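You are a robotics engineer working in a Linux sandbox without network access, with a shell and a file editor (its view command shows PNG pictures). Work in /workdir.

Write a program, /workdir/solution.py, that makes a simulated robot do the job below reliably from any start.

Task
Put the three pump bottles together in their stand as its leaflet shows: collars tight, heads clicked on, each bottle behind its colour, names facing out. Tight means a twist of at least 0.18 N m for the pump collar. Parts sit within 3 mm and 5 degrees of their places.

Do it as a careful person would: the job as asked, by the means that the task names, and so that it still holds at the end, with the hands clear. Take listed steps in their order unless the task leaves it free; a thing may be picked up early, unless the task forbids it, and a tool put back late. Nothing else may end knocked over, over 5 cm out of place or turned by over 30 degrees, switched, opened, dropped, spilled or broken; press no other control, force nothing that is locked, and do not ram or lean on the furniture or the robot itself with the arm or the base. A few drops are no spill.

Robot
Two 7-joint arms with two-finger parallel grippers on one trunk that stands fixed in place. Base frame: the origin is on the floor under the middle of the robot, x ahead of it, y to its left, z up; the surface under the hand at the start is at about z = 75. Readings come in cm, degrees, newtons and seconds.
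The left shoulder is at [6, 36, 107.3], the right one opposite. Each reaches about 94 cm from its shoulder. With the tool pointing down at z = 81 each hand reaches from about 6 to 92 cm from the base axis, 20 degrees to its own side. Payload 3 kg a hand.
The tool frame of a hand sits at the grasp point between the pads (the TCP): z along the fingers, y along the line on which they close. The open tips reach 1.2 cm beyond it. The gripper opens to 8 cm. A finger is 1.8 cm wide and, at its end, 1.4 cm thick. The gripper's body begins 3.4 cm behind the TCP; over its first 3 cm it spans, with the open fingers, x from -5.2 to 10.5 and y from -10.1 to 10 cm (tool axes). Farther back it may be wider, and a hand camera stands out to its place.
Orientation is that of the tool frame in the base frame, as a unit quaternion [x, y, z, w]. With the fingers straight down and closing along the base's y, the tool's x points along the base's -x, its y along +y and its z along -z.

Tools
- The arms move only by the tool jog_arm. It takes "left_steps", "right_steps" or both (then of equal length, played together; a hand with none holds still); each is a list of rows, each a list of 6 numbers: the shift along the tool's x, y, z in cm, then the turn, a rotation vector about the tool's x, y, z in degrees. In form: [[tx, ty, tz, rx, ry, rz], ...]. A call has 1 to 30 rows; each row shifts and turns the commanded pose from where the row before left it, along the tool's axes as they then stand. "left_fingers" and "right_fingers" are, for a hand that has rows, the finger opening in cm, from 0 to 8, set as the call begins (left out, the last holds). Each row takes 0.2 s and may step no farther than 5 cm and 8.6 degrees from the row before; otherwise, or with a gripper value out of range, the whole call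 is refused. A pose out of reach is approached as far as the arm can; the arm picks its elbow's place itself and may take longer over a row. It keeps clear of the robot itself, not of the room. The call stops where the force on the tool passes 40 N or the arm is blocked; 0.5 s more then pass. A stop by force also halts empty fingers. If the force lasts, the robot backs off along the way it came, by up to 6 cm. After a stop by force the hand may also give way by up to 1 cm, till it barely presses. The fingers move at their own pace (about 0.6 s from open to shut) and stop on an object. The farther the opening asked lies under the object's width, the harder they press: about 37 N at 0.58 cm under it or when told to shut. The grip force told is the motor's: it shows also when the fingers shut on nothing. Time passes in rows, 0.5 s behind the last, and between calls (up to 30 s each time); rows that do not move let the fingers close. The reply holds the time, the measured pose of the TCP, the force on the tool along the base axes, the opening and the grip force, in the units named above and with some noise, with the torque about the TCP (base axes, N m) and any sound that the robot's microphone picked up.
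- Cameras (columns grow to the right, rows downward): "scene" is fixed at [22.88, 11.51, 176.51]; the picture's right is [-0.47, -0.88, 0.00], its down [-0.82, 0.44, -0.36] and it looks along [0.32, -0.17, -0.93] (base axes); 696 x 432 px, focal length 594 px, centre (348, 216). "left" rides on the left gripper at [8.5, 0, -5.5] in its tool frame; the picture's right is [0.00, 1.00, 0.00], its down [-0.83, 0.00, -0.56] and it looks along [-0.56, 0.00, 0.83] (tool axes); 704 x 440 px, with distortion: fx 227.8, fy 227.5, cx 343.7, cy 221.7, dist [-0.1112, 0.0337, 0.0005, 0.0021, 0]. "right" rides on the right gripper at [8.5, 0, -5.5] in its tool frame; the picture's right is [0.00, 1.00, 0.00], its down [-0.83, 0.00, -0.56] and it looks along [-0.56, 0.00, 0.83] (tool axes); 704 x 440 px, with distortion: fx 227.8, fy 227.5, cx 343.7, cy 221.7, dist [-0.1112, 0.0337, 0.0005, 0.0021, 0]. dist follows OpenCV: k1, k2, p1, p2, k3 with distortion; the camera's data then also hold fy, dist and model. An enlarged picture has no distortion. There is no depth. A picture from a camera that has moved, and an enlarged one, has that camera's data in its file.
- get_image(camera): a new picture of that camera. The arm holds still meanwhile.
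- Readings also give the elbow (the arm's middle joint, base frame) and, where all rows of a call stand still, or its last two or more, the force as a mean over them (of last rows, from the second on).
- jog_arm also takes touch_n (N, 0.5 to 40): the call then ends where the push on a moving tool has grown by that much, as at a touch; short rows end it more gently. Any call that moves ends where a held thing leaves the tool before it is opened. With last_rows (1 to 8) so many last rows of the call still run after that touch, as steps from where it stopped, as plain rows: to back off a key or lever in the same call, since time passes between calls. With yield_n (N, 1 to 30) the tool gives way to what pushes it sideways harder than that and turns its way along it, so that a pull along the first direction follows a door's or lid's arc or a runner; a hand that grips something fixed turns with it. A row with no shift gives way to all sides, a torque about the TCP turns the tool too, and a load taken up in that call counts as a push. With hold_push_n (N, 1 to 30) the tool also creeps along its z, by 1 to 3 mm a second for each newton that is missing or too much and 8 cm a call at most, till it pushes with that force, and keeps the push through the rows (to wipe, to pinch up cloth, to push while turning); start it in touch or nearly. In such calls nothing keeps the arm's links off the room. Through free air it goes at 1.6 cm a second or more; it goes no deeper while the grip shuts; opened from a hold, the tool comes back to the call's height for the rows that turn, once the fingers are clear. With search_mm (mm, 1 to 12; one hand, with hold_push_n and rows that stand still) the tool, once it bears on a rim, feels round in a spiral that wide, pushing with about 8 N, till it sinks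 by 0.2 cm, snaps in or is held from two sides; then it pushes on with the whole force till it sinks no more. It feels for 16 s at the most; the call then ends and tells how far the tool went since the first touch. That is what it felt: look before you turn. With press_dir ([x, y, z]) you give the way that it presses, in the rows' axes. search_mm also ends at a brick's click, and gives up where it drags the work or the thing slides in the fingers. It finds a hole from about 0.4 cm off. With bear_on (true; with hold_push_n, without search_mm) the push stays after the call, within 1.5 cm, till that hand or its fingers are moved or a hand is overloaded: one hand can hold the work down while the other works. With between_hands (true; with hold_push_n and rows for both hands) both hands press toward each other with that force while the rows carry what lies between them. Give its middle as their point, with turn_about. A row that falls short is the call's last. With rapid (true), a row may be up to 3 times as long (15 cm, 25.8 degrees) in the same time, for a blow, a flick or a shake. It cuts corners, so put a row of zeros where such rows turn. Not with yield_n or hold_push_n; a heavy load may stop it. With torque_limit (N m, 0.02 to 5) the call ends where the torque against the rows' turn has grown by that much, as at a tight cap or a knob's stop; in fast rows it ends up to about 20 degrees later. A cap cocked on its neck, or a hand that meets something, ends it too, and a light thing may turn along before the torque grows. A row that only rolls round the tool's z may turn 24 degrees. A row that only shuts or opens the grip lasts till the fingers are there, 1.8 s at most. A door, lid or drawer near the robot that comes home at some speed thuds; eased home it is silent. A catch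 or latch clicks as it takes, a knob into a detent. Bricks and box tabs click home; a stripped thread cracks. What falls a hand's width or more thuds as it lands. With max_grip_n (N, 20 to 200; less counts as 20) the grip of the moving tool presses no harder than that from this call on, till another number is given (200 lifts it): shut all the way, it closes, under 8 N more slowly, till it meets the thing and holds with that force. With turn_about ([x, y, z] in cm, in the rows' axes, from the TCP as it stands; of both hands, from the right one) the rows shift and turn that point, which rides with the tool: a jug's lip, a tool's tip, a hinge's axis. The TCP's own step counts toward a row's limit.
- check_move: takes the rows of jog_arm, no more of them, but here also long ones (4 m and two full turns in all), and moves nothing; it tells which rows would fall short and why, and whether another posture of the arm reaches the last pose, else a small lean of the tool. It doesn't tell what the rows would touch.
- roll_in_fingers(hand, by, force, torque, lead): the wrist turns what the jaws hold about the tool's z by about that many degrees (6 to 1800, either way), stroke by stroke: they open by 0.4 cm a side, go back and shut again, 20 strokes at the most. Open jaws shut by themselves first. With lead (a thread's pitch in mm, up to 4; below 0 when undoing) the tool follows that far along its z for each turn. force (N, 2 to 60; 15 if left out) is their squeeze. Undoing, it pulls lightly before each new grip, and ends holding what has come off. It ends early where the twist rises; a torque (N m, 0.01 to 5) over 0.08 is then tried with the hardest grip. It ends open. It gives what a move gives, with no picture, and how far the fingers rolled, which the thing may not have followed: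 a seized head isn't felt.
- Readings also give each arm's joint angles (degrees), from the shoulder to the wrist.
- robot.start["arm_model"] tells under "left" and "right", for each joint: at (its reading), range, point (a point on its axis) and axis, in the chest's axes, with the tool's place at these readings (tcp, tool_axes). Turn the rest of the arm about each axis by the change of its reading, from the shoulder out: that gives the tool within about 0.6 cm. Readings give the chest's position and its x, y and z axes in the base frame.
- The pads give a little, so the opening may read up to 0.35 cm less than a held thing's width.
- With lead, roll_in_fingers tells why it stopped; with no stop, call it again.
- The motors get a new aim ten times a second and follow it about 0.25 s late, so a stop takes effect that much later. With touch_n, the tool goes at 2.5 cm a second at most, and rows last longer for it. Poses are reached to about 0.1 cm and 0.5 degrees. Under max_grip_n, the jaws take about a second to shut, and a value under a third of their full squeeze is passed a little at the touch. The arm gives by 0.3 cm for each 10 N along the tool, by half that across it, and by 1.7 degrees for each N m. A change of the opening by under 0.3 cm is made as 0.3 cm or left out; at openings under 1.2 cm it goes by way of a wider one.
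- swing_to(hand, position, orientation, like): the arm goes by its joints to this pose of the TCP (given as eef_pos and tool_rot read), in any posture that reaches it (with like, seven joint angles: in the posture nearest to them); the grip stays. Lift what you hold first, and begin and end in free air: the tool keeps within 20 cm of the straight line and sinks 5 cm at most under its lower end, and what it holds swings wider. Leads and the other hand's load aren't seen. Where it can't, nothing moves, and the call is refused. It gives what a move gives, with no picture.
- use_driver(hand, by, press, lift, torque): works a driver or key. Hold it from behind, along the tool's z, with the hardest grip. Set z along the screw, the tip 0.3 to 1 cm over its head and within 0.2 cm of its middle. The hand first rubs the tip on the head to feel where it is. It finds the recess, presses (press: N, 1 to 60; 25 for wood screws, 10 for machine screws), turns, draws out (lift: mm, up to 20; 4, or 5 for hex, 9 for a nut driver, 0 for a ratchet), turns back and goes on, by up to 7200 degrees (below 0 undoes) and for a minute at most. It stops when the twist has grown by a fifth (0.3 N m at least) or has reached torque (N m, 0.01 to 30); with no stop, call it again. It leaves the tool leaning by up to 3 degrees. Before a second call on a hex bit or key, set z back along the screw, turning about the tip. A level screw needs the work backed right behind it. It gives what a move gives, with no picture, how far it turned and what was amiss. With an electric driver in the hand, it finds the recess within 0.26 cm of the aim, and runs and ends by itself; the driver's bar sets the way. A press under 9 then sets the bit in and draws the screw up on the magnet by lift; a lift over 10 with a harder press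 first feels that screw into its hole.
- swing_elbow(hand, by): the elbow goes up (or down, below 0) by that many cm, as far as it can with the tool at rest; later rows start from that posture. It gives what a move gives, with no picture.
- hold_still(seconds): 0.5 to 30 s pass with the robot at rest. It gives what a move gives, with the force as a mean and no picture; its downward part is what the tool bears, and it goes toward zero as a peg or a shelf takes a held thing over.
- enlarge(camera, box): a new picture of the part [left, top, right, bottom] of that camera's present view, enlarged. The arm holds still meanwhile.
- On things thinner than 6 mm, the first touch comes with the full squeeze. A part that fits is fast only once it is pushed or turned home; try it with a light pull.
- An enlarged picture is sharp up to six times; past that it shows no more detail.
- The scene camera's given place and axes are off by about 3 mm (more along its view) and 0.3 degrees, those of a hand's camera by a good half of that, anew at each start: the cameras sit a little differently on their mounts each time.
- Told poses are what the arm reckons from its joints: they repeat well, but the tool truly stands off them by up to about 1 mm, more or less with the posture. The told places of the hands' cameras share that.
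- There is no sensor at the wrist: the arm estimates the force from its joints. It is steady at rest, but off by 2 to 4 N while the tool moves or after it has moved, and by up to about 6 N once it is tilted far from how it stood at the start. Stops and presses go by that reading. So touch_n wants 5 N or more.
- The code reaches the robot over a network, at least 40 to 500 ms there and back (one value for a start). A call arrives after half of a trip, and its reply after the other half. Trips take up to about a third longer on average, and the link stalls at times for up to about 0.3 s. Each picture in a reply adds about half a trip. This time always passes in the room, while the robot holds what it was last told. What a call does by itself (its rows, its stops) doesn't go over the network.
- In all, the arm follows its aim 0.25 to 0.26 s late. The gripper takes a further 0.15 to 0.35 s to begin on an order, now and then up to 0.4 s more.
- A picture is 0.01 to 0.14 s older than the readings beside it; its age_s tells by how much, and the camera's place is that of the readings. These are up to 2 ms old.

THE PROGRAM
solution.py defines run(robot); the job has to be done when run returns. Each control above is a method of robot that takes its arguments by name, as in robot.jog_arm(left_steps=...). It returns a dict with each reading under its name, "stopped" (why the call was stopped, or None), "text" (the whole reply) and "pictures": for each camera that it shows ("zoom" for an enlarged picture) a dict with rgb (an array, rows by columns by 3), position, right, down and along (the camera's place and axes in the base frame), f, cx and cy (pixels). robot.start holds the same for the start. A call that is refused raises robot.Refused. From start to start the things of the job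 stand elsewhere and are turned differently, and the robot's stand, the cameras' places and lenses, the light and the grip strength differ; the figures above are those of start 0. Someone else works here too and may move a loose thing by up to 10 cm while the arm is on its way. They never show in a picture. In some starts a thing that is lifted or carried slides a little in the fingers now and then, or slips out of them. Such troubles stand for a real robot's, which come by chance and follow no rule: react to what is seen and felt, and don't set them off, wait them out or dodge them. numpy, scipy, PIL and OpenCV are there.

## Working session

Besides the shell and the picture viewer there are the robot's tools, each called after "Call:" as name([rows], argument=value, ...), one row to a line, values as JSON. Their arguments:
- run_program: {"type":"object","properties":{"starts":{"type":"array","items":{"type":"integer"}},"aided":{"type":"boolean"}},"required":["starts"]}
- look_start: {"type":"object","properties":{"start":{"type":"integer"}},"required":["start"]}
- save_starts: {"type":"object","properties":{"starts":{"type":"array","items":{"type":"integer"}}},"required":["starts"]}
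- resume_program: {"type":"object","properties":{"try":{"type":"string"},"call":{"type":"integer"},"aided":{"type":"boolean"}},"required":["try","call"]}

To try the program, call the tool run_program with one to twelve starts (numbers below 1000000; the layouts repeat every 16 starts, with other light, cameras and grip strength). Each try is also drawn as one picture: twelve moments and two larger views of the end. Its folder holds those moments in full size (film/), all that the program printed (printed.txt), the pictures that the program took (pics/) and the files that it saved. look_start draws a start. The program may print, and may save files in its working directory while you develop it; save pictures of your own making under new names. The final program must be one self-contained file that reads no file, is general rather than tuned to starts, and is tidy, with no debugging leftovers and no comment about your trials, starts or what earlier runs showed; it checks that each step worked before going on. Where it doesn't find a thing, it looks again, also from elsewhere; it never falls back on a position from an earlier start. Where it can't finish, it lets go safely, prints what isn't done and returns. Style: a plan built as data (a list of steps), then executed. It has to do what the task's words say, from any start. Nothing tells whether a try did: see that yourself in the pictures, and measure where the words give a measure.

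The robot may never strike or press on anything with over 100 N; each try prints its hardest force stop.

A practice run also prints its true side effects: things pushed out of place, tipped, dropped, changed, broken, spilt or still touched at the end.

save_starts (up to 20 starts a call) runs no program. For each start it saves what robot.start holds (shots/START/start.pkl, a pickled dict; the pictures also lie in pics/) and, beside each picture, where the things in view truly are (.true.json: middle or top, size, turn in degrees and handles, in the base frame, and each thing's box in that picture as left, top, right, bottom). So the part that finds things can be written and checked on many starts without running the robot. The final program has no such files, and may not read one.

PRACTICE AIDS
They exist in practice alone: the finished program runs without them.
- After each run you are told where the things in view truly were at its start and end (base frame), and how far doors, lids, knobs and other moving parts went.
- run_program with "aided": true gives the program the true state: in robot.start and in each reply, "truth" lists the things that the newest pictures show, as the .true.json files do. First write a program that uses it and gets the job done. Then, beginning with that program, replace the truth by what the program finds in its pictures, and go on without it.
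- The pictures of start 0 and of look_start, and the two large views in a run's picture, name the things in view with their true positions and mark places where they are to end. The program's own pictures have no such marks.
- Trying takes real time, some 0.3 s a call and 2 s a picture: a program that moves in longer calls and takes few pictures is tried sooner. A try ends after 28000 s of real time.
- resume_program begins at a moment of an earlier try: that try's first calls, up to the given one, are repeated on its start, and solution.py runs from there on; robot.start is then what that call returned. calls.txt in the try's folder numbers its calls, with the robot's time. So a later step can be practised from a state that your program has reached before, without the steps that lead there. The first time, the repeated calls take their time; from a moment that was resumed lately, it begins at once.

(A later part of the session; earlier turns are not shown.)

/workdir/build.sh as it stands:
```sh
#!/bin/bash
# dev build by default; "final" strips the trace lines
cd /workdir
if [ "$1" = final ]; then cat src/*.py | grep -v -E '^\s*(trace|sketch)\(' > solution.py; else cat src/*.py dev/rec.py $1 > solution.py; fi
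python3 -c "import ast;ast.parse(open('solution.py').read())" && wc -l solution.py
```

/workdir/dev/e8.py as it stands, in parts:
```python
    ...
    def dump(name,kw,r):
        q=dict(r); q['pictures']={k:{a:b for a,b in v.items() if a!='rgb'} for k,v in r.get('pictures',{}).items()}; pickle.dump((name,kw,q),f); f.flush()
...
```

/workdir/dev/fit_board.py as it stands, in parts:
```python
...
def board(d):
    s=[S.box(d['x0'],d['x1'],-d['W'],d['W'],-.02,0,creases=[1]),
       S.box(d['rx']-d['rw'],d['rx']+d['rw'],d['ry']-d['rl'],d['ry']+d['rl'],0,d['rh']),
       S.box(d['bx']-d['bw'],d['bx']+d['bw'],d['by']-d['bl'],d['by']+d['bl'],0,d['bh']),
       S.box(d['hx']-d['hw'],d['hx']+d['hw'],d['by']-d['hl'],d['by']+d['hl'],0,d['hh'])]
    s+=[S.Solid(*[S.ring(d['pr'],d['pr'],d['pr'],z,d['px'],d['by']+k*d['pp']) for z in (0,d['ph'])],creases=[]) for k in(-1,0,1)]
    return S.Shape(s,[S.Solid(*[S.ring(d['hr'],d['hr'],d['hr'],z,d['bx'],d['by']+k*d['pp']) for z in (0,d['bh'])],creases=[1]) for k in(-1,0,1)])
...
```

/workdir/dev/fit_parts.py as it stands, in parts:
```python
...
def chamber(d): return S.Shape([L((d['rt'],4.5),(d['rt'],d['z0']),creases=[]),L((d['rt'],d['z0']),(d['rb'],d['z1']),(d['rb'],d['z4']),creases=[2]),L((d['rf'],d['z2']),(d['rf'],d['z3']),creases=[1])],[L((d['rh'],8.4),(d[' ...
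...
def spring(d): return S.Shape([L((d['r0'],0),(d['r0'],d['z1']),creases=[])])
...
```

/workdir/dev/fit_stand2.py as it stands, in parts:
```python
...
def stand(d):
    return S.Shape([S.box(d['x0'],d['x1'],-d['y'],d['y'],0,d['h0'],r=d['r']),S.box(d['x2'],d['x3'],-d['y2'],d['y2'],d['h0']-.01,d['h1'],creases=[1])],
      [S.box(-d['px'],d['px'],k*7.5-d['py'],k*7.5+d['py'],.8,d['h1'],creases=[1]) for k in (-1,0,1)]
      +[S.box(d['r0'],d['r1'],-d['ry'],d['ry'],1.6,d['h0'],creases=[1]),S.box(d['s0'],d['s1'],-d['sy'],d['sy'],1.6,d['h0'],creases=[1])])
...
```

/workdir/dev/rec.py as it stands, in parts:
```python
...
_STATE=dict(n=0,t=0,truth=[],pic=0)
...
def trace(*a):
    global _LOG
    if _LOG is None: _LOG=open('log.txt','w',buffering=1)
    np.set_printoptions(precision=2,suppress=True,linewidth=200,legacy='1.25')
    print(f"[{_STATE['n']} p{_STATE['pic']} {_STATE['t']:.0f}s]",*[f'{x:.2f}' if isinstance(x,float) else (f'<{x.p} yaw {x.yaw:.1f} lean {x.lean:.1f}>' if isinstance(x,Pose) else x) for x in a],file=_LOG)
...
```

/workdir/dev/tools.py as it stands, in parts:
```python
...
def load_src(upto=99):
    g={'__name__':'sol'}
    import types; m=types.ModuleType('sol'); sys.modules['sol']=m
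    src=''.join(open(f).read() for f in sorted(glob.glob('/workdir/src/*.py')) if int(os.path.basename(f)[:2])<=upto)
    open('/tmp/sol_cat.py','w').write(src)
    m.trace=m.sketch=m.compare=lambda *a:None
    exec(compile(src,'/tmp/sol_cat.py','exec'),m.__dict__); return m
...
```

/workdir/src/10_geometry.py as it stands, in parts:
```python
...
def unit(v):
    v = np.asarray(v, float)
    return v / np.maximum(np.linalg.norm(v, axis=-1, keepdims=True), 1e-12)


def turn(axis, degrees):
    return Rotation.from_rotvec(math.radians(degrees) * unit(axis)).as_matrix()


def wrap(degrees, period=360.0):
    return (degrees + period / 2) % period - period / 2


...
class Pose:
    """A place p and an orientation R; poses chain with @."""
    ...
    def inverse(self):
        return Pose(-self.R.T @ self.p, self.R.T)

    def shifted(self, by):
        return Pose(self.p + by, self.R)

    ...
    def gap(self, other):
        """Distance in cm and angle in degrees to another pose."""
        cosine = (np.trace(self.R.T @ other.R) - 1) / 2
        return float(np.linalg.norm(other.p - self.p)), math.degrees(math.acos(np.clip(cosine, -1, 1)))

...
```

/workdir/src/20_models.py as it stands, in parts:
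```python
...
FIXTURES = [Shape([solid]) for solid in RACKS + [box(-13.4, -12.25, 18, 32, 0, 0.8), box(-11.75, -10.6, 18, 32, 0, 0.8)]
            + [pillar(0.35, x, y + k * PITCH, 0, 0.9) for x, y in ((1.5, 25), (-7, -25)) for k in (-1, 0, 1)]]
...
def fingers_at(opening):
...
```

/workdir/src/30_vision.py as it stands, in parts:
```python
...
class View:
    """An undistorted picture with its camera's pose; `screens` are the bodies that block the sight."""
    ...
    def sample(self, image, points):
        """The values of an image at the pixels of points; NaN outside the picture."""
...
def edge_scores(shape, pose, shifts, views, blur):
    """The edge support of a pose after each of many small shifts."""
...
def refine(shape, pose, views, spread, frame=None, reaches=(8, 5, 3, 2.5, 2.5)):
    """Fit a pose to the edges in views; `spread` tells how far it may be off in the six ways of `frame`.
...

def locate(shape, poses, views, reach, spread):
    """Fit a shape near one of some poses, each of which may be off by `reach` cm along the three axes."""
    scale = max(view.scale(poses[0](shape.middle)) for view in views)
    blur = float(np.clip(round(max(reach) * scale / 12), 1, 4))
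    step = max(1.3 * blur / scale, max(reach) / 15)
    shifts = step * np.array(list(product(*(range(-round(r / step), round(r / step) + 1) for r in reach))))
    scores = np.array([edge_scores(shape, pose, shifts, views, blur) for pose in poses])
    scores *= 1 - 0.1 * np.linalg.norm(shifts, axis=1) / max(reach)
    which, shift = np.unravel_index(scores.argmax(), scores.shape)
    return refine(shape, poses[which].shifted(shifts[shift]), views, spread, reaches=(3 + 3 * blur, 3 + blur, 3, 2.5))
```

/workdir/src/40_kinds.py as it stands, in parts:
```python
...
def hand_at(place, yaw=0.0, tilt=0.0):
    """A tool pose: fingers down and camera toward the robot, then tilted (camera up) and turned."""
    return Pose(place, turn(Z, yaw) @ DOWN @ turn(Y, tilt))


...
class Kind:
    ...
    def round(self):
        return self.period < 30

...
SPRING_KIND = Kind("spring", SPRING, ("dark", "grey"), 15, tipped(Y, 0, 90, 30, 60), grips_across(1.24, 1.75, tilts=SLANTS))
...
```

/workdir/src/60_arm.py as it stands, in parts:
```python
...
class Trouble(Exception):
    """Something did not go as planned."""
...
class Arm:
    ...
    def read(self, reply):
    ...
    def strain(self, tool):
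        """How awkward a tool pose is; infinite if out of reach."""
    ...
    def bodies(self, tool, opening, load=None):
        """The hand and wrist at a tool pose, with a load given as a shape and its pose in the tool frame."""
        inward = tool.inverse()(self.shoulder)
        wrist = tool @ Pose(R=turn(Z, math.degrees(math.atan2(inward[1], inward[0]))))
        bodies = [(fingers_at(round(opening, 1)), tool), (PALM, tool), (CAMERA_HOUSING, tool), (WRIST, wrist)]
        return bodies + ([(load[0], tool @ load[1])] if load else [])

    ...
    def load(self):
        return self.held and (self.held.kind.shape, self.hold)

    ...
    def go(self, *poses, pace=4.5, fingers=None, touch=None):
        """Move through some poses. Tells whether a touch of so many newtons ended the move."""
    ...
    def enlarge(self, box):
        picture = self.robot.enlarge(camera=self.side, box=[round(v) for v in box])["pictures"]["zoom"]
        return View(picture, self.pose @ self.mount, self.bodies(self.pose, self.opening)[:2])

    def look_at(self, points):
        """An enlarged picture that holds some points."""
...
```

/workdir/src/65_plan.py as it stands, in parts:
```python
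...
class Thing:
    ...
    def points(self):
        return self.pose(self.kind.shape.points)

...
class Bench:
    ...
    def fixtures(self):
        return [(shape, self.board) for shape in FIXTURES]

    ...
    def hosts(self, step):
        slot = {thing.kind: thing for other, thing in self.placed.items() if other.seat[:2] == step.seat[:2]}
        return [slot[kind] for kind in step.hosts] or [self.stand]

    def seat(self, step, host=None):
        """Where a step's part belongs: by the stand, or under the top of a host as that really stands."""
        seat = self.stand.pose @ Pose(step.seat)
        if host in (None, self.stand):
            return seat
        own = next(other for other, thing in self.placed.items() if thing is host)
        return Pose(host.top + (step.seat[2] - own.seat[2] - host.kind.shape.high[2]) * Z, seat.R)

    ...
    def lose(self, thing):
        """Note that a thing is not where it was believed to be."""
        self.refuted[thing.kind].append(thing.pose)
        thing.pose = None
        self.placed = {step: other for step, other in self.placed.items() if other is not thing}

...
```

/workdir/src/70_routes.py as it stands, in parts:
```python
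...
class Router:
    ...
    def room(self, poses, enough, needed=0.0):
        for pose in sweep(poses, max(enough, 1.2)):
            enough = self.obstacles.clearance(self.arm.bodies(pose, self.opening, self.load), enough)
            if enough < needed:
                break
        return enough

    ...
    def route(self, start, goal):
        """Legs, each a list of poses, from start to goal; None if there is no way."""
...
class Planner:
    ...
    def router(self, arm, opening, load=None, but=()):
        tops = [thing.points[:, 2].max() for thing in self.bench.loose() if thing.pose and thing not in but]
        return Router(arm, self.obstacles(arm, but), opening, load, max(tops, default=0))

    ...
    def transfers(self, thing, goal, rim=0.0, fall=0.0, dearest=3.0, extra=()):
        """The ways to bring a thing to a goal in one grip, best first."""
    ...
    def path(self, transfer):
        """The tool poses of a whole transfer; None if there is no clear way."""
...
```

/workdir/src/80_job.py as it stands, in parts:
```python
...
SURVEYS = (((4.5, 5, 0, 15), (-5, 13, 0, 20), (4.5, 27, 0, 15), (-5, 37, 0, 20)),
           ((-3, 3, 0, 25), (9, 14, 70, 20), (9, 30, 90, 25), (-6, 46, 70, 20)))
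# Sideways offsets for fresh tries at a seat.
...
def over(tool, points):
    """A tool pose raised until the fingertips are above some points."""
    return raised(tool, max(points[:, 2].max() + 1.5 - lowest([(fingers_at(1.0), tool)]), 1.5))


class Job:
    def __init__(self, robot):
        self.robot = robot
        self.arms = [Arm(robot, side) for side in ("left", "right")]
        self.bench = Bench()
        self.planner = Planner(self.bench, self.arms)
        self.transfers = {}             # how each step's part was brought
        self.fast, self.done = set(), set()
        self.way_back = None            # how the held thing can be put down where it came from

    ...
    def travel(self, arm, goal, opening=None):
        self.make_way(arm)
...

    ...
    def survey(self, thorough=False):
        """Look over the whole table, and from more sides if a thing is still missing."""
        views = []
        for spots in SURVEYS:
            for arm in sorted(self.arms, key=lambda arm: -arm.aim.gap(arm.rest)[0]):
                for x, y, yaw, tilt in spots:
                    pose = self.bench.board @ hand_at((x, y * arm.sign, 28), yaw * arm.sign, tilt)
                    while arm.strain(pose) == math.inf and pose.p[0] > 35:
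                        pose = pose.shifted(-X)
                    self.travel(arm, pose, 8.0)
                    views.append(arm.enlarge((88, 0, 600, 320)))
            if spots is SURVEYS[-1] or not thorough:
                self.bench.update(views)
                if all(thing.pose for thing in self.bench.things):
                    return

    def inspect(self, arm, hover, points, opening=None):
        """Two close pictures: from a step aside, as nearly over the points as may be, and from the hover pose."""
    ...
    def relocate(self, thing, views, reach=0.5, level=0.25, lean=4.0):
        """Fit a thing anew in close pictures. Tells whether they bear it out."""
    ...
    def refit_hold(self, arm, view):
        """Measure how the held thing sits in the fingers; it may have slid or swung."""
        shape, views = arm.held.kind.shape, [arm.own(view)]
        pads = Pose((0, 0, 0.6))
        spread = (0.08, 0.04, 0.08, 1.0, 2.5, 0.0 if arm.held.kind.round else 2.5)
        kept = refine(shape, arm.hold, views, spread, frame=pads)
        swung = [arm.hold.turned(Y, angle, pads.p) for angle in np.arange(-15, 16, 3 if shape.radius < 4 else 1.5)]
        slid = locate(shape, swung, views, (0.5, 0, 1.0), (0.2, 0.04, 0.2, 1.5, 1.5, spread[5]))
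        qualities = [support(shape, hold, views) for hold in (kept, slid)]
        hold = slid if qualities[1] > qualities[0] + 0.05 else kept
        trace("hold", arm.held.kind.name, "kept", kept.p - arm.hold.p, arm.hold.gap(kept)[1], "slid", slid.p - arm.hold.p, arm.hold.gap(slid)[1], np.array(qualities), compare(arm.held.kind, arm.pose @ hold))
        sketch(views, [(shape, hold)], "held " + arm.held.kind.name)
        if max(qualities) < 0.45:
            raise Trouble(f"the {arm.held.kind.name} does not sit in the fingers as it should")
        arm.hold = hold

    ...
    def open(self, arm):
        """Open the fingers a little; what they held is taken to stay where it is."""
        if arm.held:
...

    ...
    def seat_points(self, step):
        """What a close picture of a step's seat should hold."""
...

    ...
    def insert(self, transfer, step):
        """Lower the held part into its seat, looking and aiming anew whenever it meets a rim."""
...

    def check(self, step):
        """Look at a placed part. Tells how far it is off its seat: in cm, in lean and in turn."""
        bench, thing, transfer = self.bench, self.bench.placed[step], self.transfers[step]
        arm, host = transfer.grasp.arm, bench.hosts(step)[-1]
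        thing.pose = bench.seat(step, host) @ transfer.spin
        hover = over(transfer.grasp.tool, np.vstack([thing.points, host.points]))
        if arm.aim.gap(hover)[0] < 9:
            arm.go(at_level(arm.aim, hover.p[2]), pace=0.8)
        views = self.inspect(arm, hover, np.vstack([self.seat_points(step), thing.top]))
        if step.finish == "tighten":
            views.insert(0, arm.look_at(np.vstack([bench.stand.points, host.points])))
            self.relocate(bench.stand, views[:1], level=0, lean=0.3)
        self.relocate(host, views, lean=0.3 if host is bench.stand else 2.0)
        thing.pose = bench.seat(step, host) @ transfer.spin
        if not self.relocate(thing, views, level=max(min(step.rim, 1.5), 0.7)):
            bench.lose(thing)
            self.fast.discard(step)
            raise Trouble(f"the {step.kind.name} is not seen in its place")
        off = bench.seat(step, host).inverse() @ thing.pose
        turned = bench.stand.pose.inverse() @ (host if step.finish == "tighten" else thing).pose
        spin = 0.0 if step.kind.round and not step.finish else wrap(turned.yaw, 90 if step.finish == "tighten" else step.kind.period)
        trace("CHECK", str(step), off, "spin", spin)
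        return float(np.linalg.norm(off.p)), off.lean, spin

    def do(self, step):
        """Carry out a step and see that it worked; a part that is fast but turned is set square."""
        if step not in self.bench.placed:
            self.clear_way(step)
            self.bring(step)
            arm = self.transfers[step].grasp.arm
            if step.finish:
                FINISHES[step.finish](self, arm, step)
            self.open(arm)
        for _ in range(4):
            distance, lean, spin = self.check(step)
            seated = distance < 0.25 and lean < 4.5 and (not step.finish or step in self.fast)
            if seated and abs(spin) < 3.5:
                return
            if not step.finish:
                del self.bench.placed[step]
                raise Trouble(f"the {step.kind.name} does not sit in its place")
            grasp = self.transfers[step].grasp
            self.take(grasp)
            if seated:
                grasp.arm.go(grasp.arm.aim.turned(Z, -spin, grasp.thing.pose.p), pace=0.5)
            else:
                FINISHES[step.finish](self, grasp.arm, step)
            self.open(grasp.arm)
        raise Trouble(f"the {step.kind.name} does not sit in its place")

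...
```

View /workdir/v/a.png

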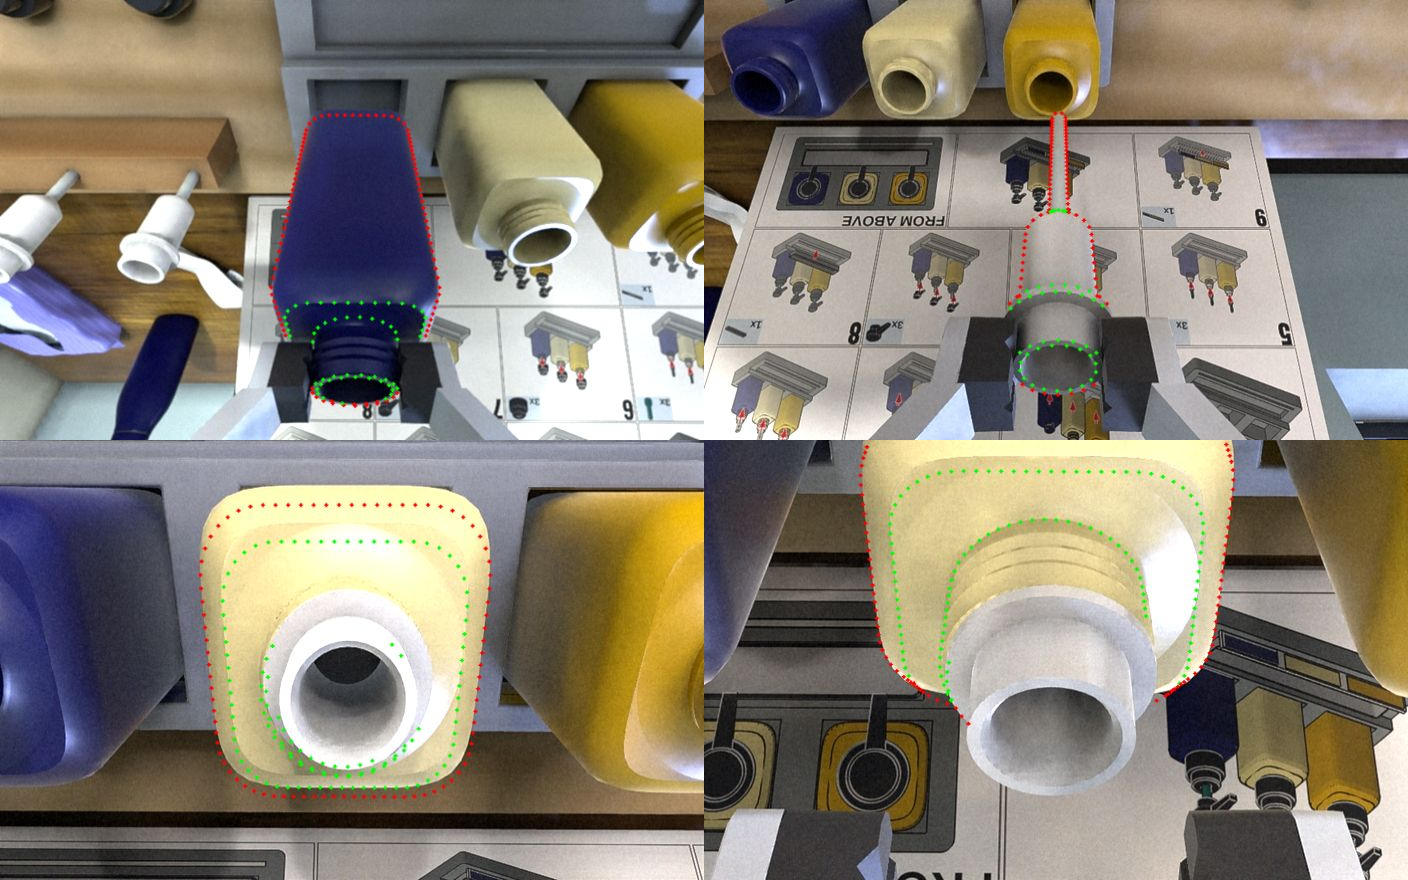

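```bash
cd /workdir; ls runs/020_start32/pics | head -8; ls runs/020_start32/pics | wc -l; du -sh runs/020_start32; df -h /workdir | tail -1; cat dev/tools.py; python3 - <<'EOF'
import cv2,glob
fs=sorted(glob.glob('/workdir/runs/020_start32/pics/*zoom*.png')); print(len(fs),fs[27])
im=cv2.imread(fs[27]); print(im.shape)
c=im[80:200,260:460]; c=cv2.resize(cv2.convertScaleAbs(c,alpha=2.0),None,fx=5,fy=5,interpolation=cv2.INTER_CUBIC)
cv2.imwrite('/workdir/v/a.png',c)
EOF
```

```text
000_left.json
000_left.png
000_right.json
000_right.png
000_scene.json
000_scene.png
004_zoom.json
004_zoom.png
230
54M	runs/020_start32
/dev/vda        252G  2.0G   80G   3% /
import json,glob,os,sys
import numpy as np, cv2
np.set_printoptions(precision=3, suppress=True, linewidth=170)
def load_src(upto=99):
    g={'__name__':'sol'}
    import types; m=types.ModuleType('sol'); sys.modules['sol']=m
    src=''.join(open(f).read() for f in sorted(glob.glob('/workdir/src/*.py')) if int(os.path.basename(f)[:2])<=upto)
    open('/tmp/sol_cat.py','w').write(src)
    m.trace=m.sketch=m.compare=lambda *a:None
    exec(compile(src,'/tmp/sol_cat.py','exec'),m.__dict__); return m
def pic(path):
    d=json.load(open(path[:-4]+'.json')); d['rgb']=cv2.imread(path)[...,::-1].copy(); return d
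def draw(S,view,items,gain=1.0,up=1):
    im=np.clip(view.rgb[...,::-1]*gain,0,255).astype(np.uint8).copy()
    if up!=1: im=cv2.resize(im,None,fx=up,fy=up,interpolation=cv2.INTER_CUBIC)
    for shape,pose in items:
        e=S.edges_of(shape,pose,view)
        for p,o in zip(e.pixels,e.outline):
            cv2.circle(im,tuple((((p+.5)*up-.5)*16).round().astype(int)),14,(0,0,255) if o else (0,255,0),-1,cv2.LINE_AA,4)
    return im
def sheet(ims,out,cols=2,scale=1):
    h=max(i.shape[0] for i in ims);w=max(i.shape[1] for i in ims);rows=-(-len(ims)//cols)
    s=np.zeros((h*rows,w*cols,3),np.uint8)
    for k,i in enumerate(ims): s[k//cols*h:k//cols*h+i.shape[0],k%cols*w:k%cols*w+i.shape[1]]=i
    if scale!=1: s=cv2.resize(s,None,fx=scale,fy=scale,interpolation=cv2.INTER_AREA)
    cv2.imwrite(out,s)
import pickle
def replies(run):
    out=[];f=open(f'/workdir/runs/{run}/replies.pkl','rb'); zs=iter(sorted(glob.glob(f'/workdir/runs/{run}/pics/*_zoom.png'),key=lambda p:int(os.path.basename(p).split('_')[0])))
    while True:
        try: name,kw,r=pickle.load(f)
        except (EOFError,pickle.UnpicklingError): break
        if name=='enlarge': r['pictures']['zoom']['path']=next(zs,None)
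        out.append((name,kw,r))
    return out
def loaded(r):
    z=dict(r['pictures']['zoom']); z['rgb']=cv2.imread(z['path'])[...,::-1].copy(); return z
112 /workdir/runs/020_start32/pics/143_zoom.png
(442, 704, 3)
```

View /workdir/v/a.png

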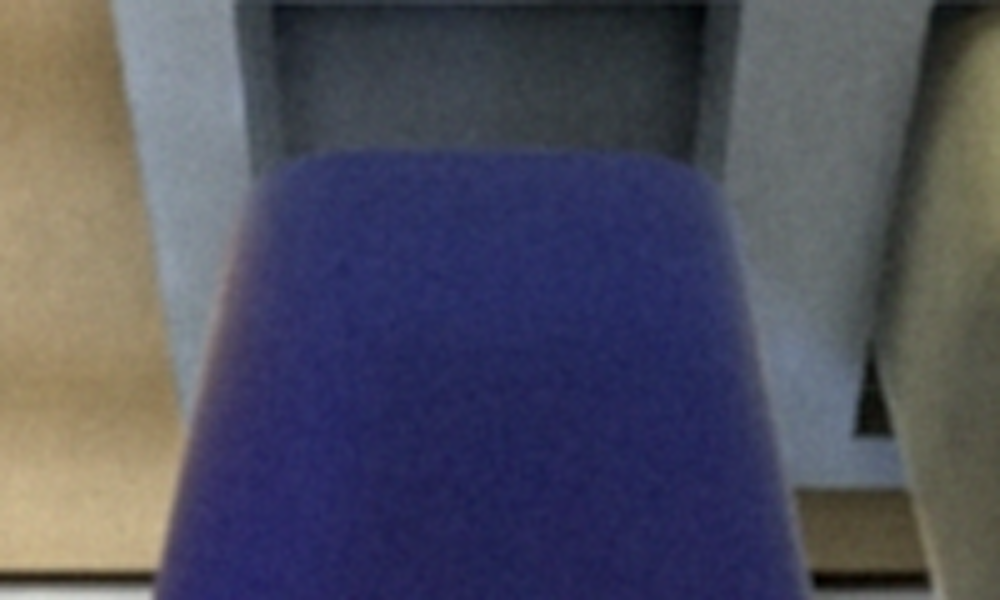

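```bash
cd /workdir; cat >> dev/rec.py <<'EOF'
_view_init=View.__init__
def _vi(s,picture,camera,screens=()):
    _view_init(s,picture,camera,screens); s.index=picture.get('index',_STATE['pic'])
View.__init__=_vi
def _shape_id(sh):
    for k,v in globals().items():
        if v is sh and k.isupper(): return k
    for k,v in enumerate(FIXTURES):
        if v is sh: return f'FIXTURES[{k}]'
    return f'fingers_at({2*sh.solids[0].points[:,1].min():.1f})'
def _P(p): return None if p is None else (p.p.copy(),p.R.copy())
def _B(bs): return [(_shape_id(s),_P(p)) for s,p in bs]
def _V(vs): return [dict(index=v.index,camera=_P(v.camera),screens=_B(v.screens)) for v in vs]
_CASES=[]
def _case(**k):
    if not _CASES: _CASES.append(open('cases.pkl','wb'))
    k['truth']=_STATE['truth']; k['n']=_STATE['n']; _pickle.dump(k,_CASES[0]); _CASES[0].flush()
_relocate=Job.relocate
def _rl(s,thing,views,**kw):
    _case(what='relocate',kind=thing.kind.name,pose=_P(thing.pose),views=_V(views),others=_B(s.bench.bodies([thing])+s.bench.fixtures()),kw=kw,caller=_sys._getframe(1).f_code.co_name)
    return _relocate(s,thing,views,**kw)
Job.relocate=_rl
_refit=Job.refit_hold
def _rf(s,arm,view):
    _case(what='hold',kind=arm.held.kind.name,hold=_P(arm.hold),nominal=_P(s.way_back.grasp.hold),tool=_P(arm.pose),mount=_P(arm.mount),views=_V([view]),opening=arm.opening)
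    return _refit(s,arm,view)
Job.refit_hold=_rf
EOF
cat > /tmp/t.py <<'EOF'
import sys; sys.path.insert(0,'/workdir/dev')
from tools import *
import pickle
S=load_src()
class R: start=pickle.load(open('/workdir/shots/0/start.pkl','rb'))
for bx,by in ((55.4,-9),(45.5,0),(65.5,-14)):
  job=S.Job(R); job.bench.board=S.Pose((bx,by,76.2))
  for spots in S.SURVEYS:
    for arm in job.arms:
        arm.aim=arm.rest
        for x,y,yaw,tilt in spots:
            pose=job.bench.board@S.hand_at((x,y*arm.sign,28),yaw*arm.sign,tilt)
            while arm.strain(pose)==np.inf and pose.p[0]>35: pose=pose.shifted(-S.X)
            r=job.planner.router(arm,8.0)
            legs=r.route(arm.aim,pose)
            if not legs or arm.strain(pose)>1.5: print(bx,by,arm.side,(x,y,yaw,tilt),pose.p,'strain',arm.strain(pose),'room',r.room([pose],3),legs and len(legs))
            if legs: arm.aim=pose
EOF
python3 /tmp/t.py
```

```text
55.4 -9 left (9, 30, 90, 25) [ 34.4  21.  104.2] strain inf room 3 None
65.5 -14 left (9, 14, 70, 20) [ 74.5   0.  104.2] strain 2.018799501743194 room 3 1
65.5 -14 left (9, 30, 90, 25) [ 34.5  16.  104.2] strain inf room 3 None
```

```bash
cd /workdir; cat > dev/ed.py <<'EOF'
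def sub(path, old, new, cnt=1):
    path='/workdir/src/'+path if '/' not in path else path
    s=open(path).read()
    assert s.count(old)>=1, (path, old)
    assert cnt==0 or s.count(old)==1, ('ambiguous',path,old)
    open(path,'w').write(s.replace(old,new))
def between(path, a, b, new):
    """replace from marker a up to (not including) marker b"""
    path='/workdir/src/'+path if '/' not in path else path
    s=open(path).read(); i=s.index(a); j=s.index(b,i+1) if b else len(s)
    open(path,'w').write(s[:i]+new+s[j:])
EOF
PYTHONPATH=dev python3 - <<'EOF'
from ed import *
sub('80_job.py',"((-3, 3, 0, 25), (9, 14, 70, 20), (9, 30, 90, 25), (-6, 46, 70, 20)))","((-3, 3, 0, 25), (9, 14, 50, 20), (9, 36, -70, 20), (-6, 46, 50, 20)))")
sub('80_job.py','''                    self.travel(arm, pose, 8.0)
                    views.append(arm.enlarge((88, 0, 600, 320)))
''','''                    if self.planner.router(arm, 8.0).route(arm.aim, pose):
                        self.travel(arm, pose, 8.0)
                        views.append(arm.enlarge((88, 0, 600, 320)))
''')
between('80_job.py','    def check(self, step):','    def do(self, step):','''    def vantage(self, step):
        """An arm and a tool pose from which to look at a placed part: from right above, if there is room."""
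        thing, grasp = self.bench.placed[step], self.transfers[step].grasp
        points = np.vstack([thing.points, self.bench.hosts(step)[-1].points])
        above = over(hand_at(thing.top), points)
        for arm in sorted(self.arms, key=lambda arm: arm is not grasp.arm):
            if arm.strain(above.shifted(3.5 * X + 1.5 * Z)) < math.inf and self.planner.router(arm, arm.opening).room([above], 1) > 0.5:
                return arm, above
        return grasp.arm, over(grasp.tool, points)

    def check(self, step):
        """Look at a placed part. Tells how far it is off its seat: in cm, in lean and in turn."""
        bench, thing, transfer = self.bench, self.bench.placed[step], self.transfers[step]
        arm, host = transfer.grasp.arm, bench.hosts(step)[-1]
        thing.pose = bench.seat(step, host) @ transfer.spin
        if arm.aim.gap(transfer.grasp.tool)[0] < 5:
            arm.go(over(arm.aim, np.vstack([thing.points, host.points])), pace=0.8)
        arm, hover = self.vantage(step)
        views = self.inspect(arm, hover, np.vstack([self.seat_points(step), thing.top]))
        if step.finish == "tighten":
            views.insert(0, arm.look_at(np.vstack([bench.stand.points, host.points])))
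            self.relocate(bench.stand, views[:1], level=0, lean=0.3)
        self.relocate(host, views, lean=0.3 if host is bench.stand else 2.0)
        thing.pose = bench.seat(step, host) @ transfer.spin
        if not (sunk_in(thing, host, views[0]) if step.kind is SPRING_KIND else self.relocate(thing, views, level=max(min(step.rim, 1.5), 0.7))):
            bench.lose(thing)
            self.fast.discard(step)
            raise Trouble(f"the {step.kind.name} is not seen in its place")
        off = bench.seat(step, host).inverse() @ thing.pose
        turned = bench.stand.pose.inverse() @ (host if step.finish == "tighten" else thing).pose
        spin = 0.0 if step.kind.round and not step.finish else wrap(turned.yaw, 90 if step.finish == "tighten" else step.kind.period)
        trace("CHECK", str(step), off, "spin", spin)
        return float(np.linalg.norm(off.p)), off.lean, spin

''')
sub('80_job.py','''class Job:
''','''def sunk_in(spring, chamber, view):
    """Whether a view from above shows the dark spring deep in the chamber, with the pale wall bare over it."""
    away = unit((chamber.top - view.camera.p) * (1, 1, 0))
    arc = np.array([turn(Z, angle) @ away for angle in range(-50, 51, 10)])
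    coil, wall = (np.median(view.sample(view.tints, points)[:, 0]) for points in (spring.top + 0.4 * arc, chamber.top + 0.82 * arc - 0.4 * Z))
    trace("sunk", float(wall), float(coil))
    return wall - coil > 0.7


class Job:
''')
sub('80_job.py',"hold = slid if qualities[1] > qualities[0] + 0.05 else kept","hold = slid if qualities[0] < 0.6 and qualities[1] > qualities[0] + 0.15 else kept")
sub('80_job.py',"seated = distance < 0.25 and","seated = distance < 0.45 and")
between('30_vision.py','def locate(',None,'''def locate(shape, poses, views, reach, spread):
    """Fit a shape near one of some poses, each of which may be off by `reach` cm along the three axes."""
    scale = max(view.scale(poses[0](shape.middle)) for view in views)
    blur = float(np.clip(round(max(reach) * scale / 12), 1, 4))
    step = max(1.3 * blur / scale, max(reach) / 15)
    shifts = step * np.array(list(product(*(range(-round(r / step), round(r / step) + 1) for r in reach))))
    scores = np.array([edge_scores(shape, pose, shifts, views, blur) for pose in poses])
    scores *= 1 - 0.1 * np.linalg.norm(shifts, axis=1) / max(reach)
    which, shift = np.unravel_index(scores.argmax(), scores.shape)
    return refine(shape, poses[which].shifted(shifts[shift]), views, spread, reaches=(3 + 3 * blur, 3 + blur, 3, 2.5))
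''')
EOF
./build.sh
```

```text
1795 solution.py
```

Call:
run_program(starts=[32,33,34,36], aided=true)

```text
start 32: the program ran to its end; ended at 1065 s after 865 calls; force stops 0; side effects: none; picture: runs/021_start32/film.png
truly, at the start (base frame, cm): refill bottle middle [66.0, 8.5, 82.4], turned -90.0 degrees; pump chamber middle [66.0, -26.5, 82.5], turned -90.0 degrees; pump spring middle [51.9, 2.8, 77.7], turned -165.0 degrees; pump piston middle [56.8, 5.5, 78.3], turned -48.0 degrees; refill bottle middle [66.0, 16.9, 82.4], turned -86.0 degrees; pump chamber middle [66.0, -34.0, 82.5], turned -90.0 degrees; pump spring middle [41.2, 20.8, 77.7], turned 23.0 degrees; pump piston middle [40.6, 17.7, 78.3], turned -146.0 degrees; refill bottle middle [65.5, 26.5, 82.4], turned -82.0 degrees; pump chamber middle [66.0, -41.5, 82.5], turned -90.0 degrees; pump spring middle [60.6, 16.4, 77.7], turned 20.0 degrees; pump piston middle [48.1, 5.2, 78.3], turned -31.0 degrees; drip tray middle [46.5, -10.5, 77.0], turned -54.0 degrees; name strip middle [43.5, 16.0, 77.6], turned -90.0 degrees; pump collar middle [57.0, -26.5, 77.6], turned -90.0 degrees; pump head middle [47.1, -26.5, 77.2], turned -90.0 degrees
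truly, at the end (base frame, cm): refill bottle middle [59.7, 5.0, 83.2], turned -53.0 degrees; pump chamber middle [59.7, 4.9, 84.3], turned -176.0 degrees; pump spring middle [68.2, -6.9, 87.9], turned -165.0 degrees; pump piston middle [59.3, 4.8, 91.8], turned -20.0 degrees; refill bottle middle [64.0, -0.9, 83.2], turned -54.0 degrees; pump chamber middle [64.0, -0.9, 84.3], turned -57.0 degrees; pump spring middle [59.8, 5.0, 87.9], turned -153.0 degrees; pump piston middle [36.8, 17.6, 75.5], turned -78.0 degrees; refill bottle middle [68.3, -6.9, 83.2], turned -56.0 degrees; pump chamber middle [68.3, -6.9, 84.3], turned -43.0 degrees; pump spring middle [63.9, -0.9, 87.9], turned 46.0 degrees; pump piston middle [48.1, 5.2, 78.3], turned -31.0 degrees; drip tray middle [46.5, -10.5, 77.0], turned -54.0 degrees; name strip middle [43.5, 16.0, 77.6], turned -90.0 degrees; pump collar middle [57.0, -26.5, 77.6], turned -90.0 degrees; pump head middle [47.1, -26.5, 77.2], turned -90.0 degrees
put in the spring (left): the fingers met something over the spring
put in the piston (left): the chamber is not where it was
put in the piston (left): the piston is not where it was
put in the piston (left): the piston would not go in
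put in the piston (left): the left arm fell short
put in the piston (left): the chamber is not where it was
put in the piston (left): the chamber is not where it was
Not done: put in the chamber (left), put in the piston (left), put in the piston (middle), put in the piston (right), tighten the collar (left), tighten the collar (middle), tighten the collar (right), click on the head (left), click on the head (middle), click on the head (right), put in the drip tray, put in the name strip

start 33: the program ran to its end; ended at 415 s after 265 calls; force stops 1, the hardest at 40 N; side effects: none; picture: runs/021_start33/film.png
truly, at the start (base frame, cm): refill bottle middle [76.0, 8.5, 82.4], turned -90.0 degrees; pump chamber middle [76.0, -26.5, 82.5], turned -90.0 degrees; pump spring middle [62.5, 14.3, 77.7], turned 2.0 degrees; pump piston middle [66.2, 26.8, 78.3], turned -59.0 degrees; refill bottle middle [76.0, 16.9, 82.4], turned -86.0 degrees; pump chamber middle [76.0, -34.0, 82.5], turned -90.0 degrees; pump spring middle [62.6, 18.4, 77.7], turned -52.0 degrees; pump piston middle [48.8, 22.5, 77.1], turned 159.0 degrees; refill bottle middle [76.0, 25.3, 82.4], turned -93.0 degrees; pump chamber middle [76.0, -41.5, 82.5], turned -90.0 degrees; pump spring middle [69.7, 8.3, 77.7], turned -75.0 degrees; pump piston middle [57.1, 19.8, 78.3], turned 34.0 degrees; drip tray middle [54.1, -5.6, 77.0], turned -60.0 degrees; name strip middle [53.5, 16.0, 77.6], turned -90.0 degrees; pump collar middle [67.0, -26.5, 77.6], turned -90.0 degrees; pump head middle [57.1, -26.5, 77.2], turned -90.0 degrees
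truly, at the end (base frame, cm): refill bottle middle [73.7, -1.7, 83.2], turned -91.0 degrees; pump chamber middle [76.0, -26.5, 82.5], turned -90.0 degrees; pump spring middle [62.5, 14.3, 77.7], turned 2.0 degrees; pump piston middle [66.2, 26.8, 78.3], turned -59.0 degrees; refill bottle middle [76.0, 16.9, 82.4], turned -86.0 degrees; pump chamber middle [76.0, -34.0, 82.5], turned -90.0 degrees; pump spring middle [62.6, 18.4, 77.7], turned -52.0 degrees; pump piston middle [48.8, 22.5, 77.1], turned 159.0 degrees; refill bottle middle [76.0, 25.3, 82.4], turned -93.0 degrees; pump chamber middle [76.0, -41.5, 82.5], turned -90.0 degrees; pump spring middle [69.7, 8.3, 77.7], turned -75.0 degrees; pump piston middle [57.1, 19.8, 78.3], turned 34.0 degrees; drip tray middle [54.1, -5.6, 77.0], turned -60.0 degrees; name strip middle [53.5, 16.0, 77.6], turned -90.0 degrees; pump collar middle [67.0, -26.5, 77.6], turned -90.0 degrees; pump head middle [57.1, -26.5, 77.2], turned -90.0 degrees
put in the amber bottle: the left arm stopped: stopped in row 4 (left hand): the force on the tool passed its limit at 40 N (the readings are from after the stop); the commanded pose is now the measured one
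put in the amber bottle: the right arm fell short
put in the amber bottle: the left arm fell short
put in the amber bottle: the left arm fell short
put in the amber bottle: the left arm fell short
put in the amber bottle: the left arm fell short
Not done: put in the amber bottle, put in the cream bottle, put in the blue bottle, put in the chamber (left), put in the chamber (middle), put in the chamber (right), put in the spring (left), put in the spring (middle), put in the spring (right), put in the piston (left), put in the piston (middle), put in the piston (right), tighten the collar (left), tighten the collar (middle), tighten the collar (right), click on the head (left), click on the head (middle), click on the head (right), put in the drip tray, put in the name strip

start 34: the program ran to its end; ended at 1247 s after 902 calls; force stops 0; side effects: none; picture: runs/021_start34/film.png
truly, at the start (base frame, cm): refill bottle middle [61.0, 13.5, 82.4], turned -90.0 degrees; pump chamber middle [61.0, -21.5, 82.5], turned -90.0 degrees; pump spring middle [41.4, 16.6, 77.7], turned -12.0 degrees; pump piston middle [41.1, 26.8, 78.3], turned 110.0 degrees; refill bottle middle [61.0, 21.9, 82.4], turned -86.0 degrees; pump chamber middle [61.0, -29.0, 82.5], turned -90.0 degrees; pump spring middle [52.2, 34.6, 77.7], turned 128.0 degrees; pump piston middle [36.4, 0.7, 78.3], turned -17.0 degrees; refill bottle middle [61.0, 30.3, 82.4], turned -93.0 degrees; pump chamber middle [61.0, -36.5, 82.5], turned -90.0 degrees; pump spring middle [40.1, 35.1, 77.7], turned -55.0 degrees; pump piston middle [53.8, 13.3, 78.3], turned 70.0 degrees; drip tray middle [42.3, -1.3, 77.0], turned 98.0 degrees; name strip middle [38.5, 21.0, 77.6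], turned -90.0 degrees; pump collar middle [51.8, -23.3, 77.6], turned -93.0 degrees; pump head middle [42.1, -21.5, 77.2], turned -90.0 degrees
truly, at the end (base frame, cm): refill bottle middle [56.2, 10.8, 83.2], turned -60.0 degrees; pump chamber middle [56.2, 10.8, 84.3], turned 176.0 degrees; pump spring middle [63.5, -1.9, 87.9], turned 17.0 degrees; pump piston middle [41.1, 26.8, 77.2], turned 88.0 degrees; refill bottle middle [60.0, 4.5, 83.2], turned -60.0 degrees; pump chamber middle [59.9, 4.4, 84.3], turned -57.0 degrees; pump spring middle [59.9, 4.5, 87.9], turned 159.0 degrees; pump piston middle [35.9, 0.7, 78.3], turned -12.0 degrees; refill bottle middle [63.6, -1.9, 83.2], turned -60.0 degrees; pump chamber middle [63.6, -1.9, 84.3], turned -63.0 degrees; pump spring middle [56.1, 10.7, 87.9], turned 128.0 degrees; pump piston middle [51.2, 17.8, 76.8], turned 26.0 degrees; drip tray middle [42.3, -1.3, 77.0], turned 99.0 degrees; name strip middle [38.5, 21.0, 77.6], turned -90.0 degrees; pump collar middle [51.8, -23.3, 77.6], turned -93.0 degrees; pump head middle [42.1, -21.5, 77.2], turned -90.0 degrees
put in the blue bottle: the left arm stopped: stopped in row 1 (left hand): the held thing left the tool; the commanded pose is now the measured one
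put in the piston (left): the chamber is not where it was
put in the piston (left): the fingers did not get the piston
put in the piston (left): the chamber is not where it was
put in the piston (left): the chamber is not where it was
put in the piston (left): the chamber is not where it was
put in the piston (left): the piston would not go in
Not done: put in the piston (left), put in the piston (middle), put in the piston (right), tighten the collar (left), tighten the collar (middle), tighten the collar (right), click on the head (left), click on the head (middle), click on the head (right), put in the drip tray, put in the name strip

start 36: the program ran to its end; ended at 668 s after 473 calls; force stops 0; side effects: none; picture: runs/021_start36/film.png
truly, at the start (base frame, cm): refill bottle middle [76.0, 3.5, 82.4], turned -90.0 degrees; pump chamber middle [76.0, -31.5, 82.5], turned -90.0 degrees; pump spring middle [59.7, -12.5, 77.7], turned 164.0 degrees; pump piston middle [55.6, -25.4, 78.3], turned 140.0 degrees; refill bottle middle [76.0, 11.9, 82.4], turned -86.0 degrees; pump chamber middle [76.0, -39.0, 82.5], turned -90.0 degrees; pump spring middle [67.6, 16.9, 77.7], turned -114.0 degrees; pump piston middle [65.9, 25.8, 78.3], turned 122.0 degrees; refill bottle middle [76.0, 20.3, 82.4], turned -93.0 degrees; pump chamber middle [76.0, -46.5, 82.5], turned -90.0 degrees; pump spring middle [50.7, -4.8, 77.7], turned -32.0 degrees; pump piston middle [60.2, -0.6, 78.3], turned -98.0 degrees; drip tray middle [50.2, -19.3, 77.0], turned -91.0 degrees; name strip middle [53.5, 11.0, 77.6], turned -90.0 degrees; pump collar middle [67.0, -31.5, 77.6], turned -90.0 degrees; pump head middle [57.1, -31.5, 77.2], turned -90.0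 degrees
truly, at the end (base frame, cm): refill bottle middle [73.7, -6.5, 83.2], turned -90.0 degrees; pump chamber middle [73.7, -6.5, 84.3], turned -90.0 degrees; pump spring middle [59.7, -12.5, 77.7], turned 164.0 degrees; pump piston middle [55.6, -25.4, 78.3], turned 140.0 degrees; refill bottle middle [73.7, -14.0, 83.2], turned -91.0 degrees; pump chamber middle [73.6, -13.9, 84.3], turned -90.0 degrees; pump spring middle [73.6, -6.5, 87.9], turned -58.0 degrees; pump piston middle [65.9, 25.8, 78.3], turned 122.0 degrees; refill bottle middle [73.7, -21.4, 83.2], turned -90.0 degrees; pump chamber middle [73.7, -21.3, 84.3], turned -90.0 degrees; pump spring middle [50.7, -4.8, 77.7], turned -32.0 degrees; pump piston middle [60.2, -0.6, 78.3], turned -97.0 degrees; drip tray middle [50.2, -19.3, 77.0], turned -91.0 degrees; name strip middle [53.5, 11.0, 77.6], turned -90.0 degrees; pump collar middle [67.0, -31.5, 77.6], turned -90.0 degrees; pump head middle [57.2, -31.5, 77.2], turned -90.0 degrees
put in the amber bottle: the left arm fell short
put in the spring (left): the right arm fell short
put in the spring (left): the right arm fell short
put in the spring (left): the left arm fell short
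put in the spring (left): the left arm fell short
put in the spring (left): the left arm fell short
put in the spring (left): the left arm fell short
Not done: put in the spring (left), put in the spring (middle), put in the spring (right), put in the piston (left), put in the piston (middle), put in the piston (right), tighten the collar (left), tighten the collar (middle), tighten the collar (right), click on the head (left), click on the head (middle), click on the head (right), put in the drip tray, put in the name strip
```

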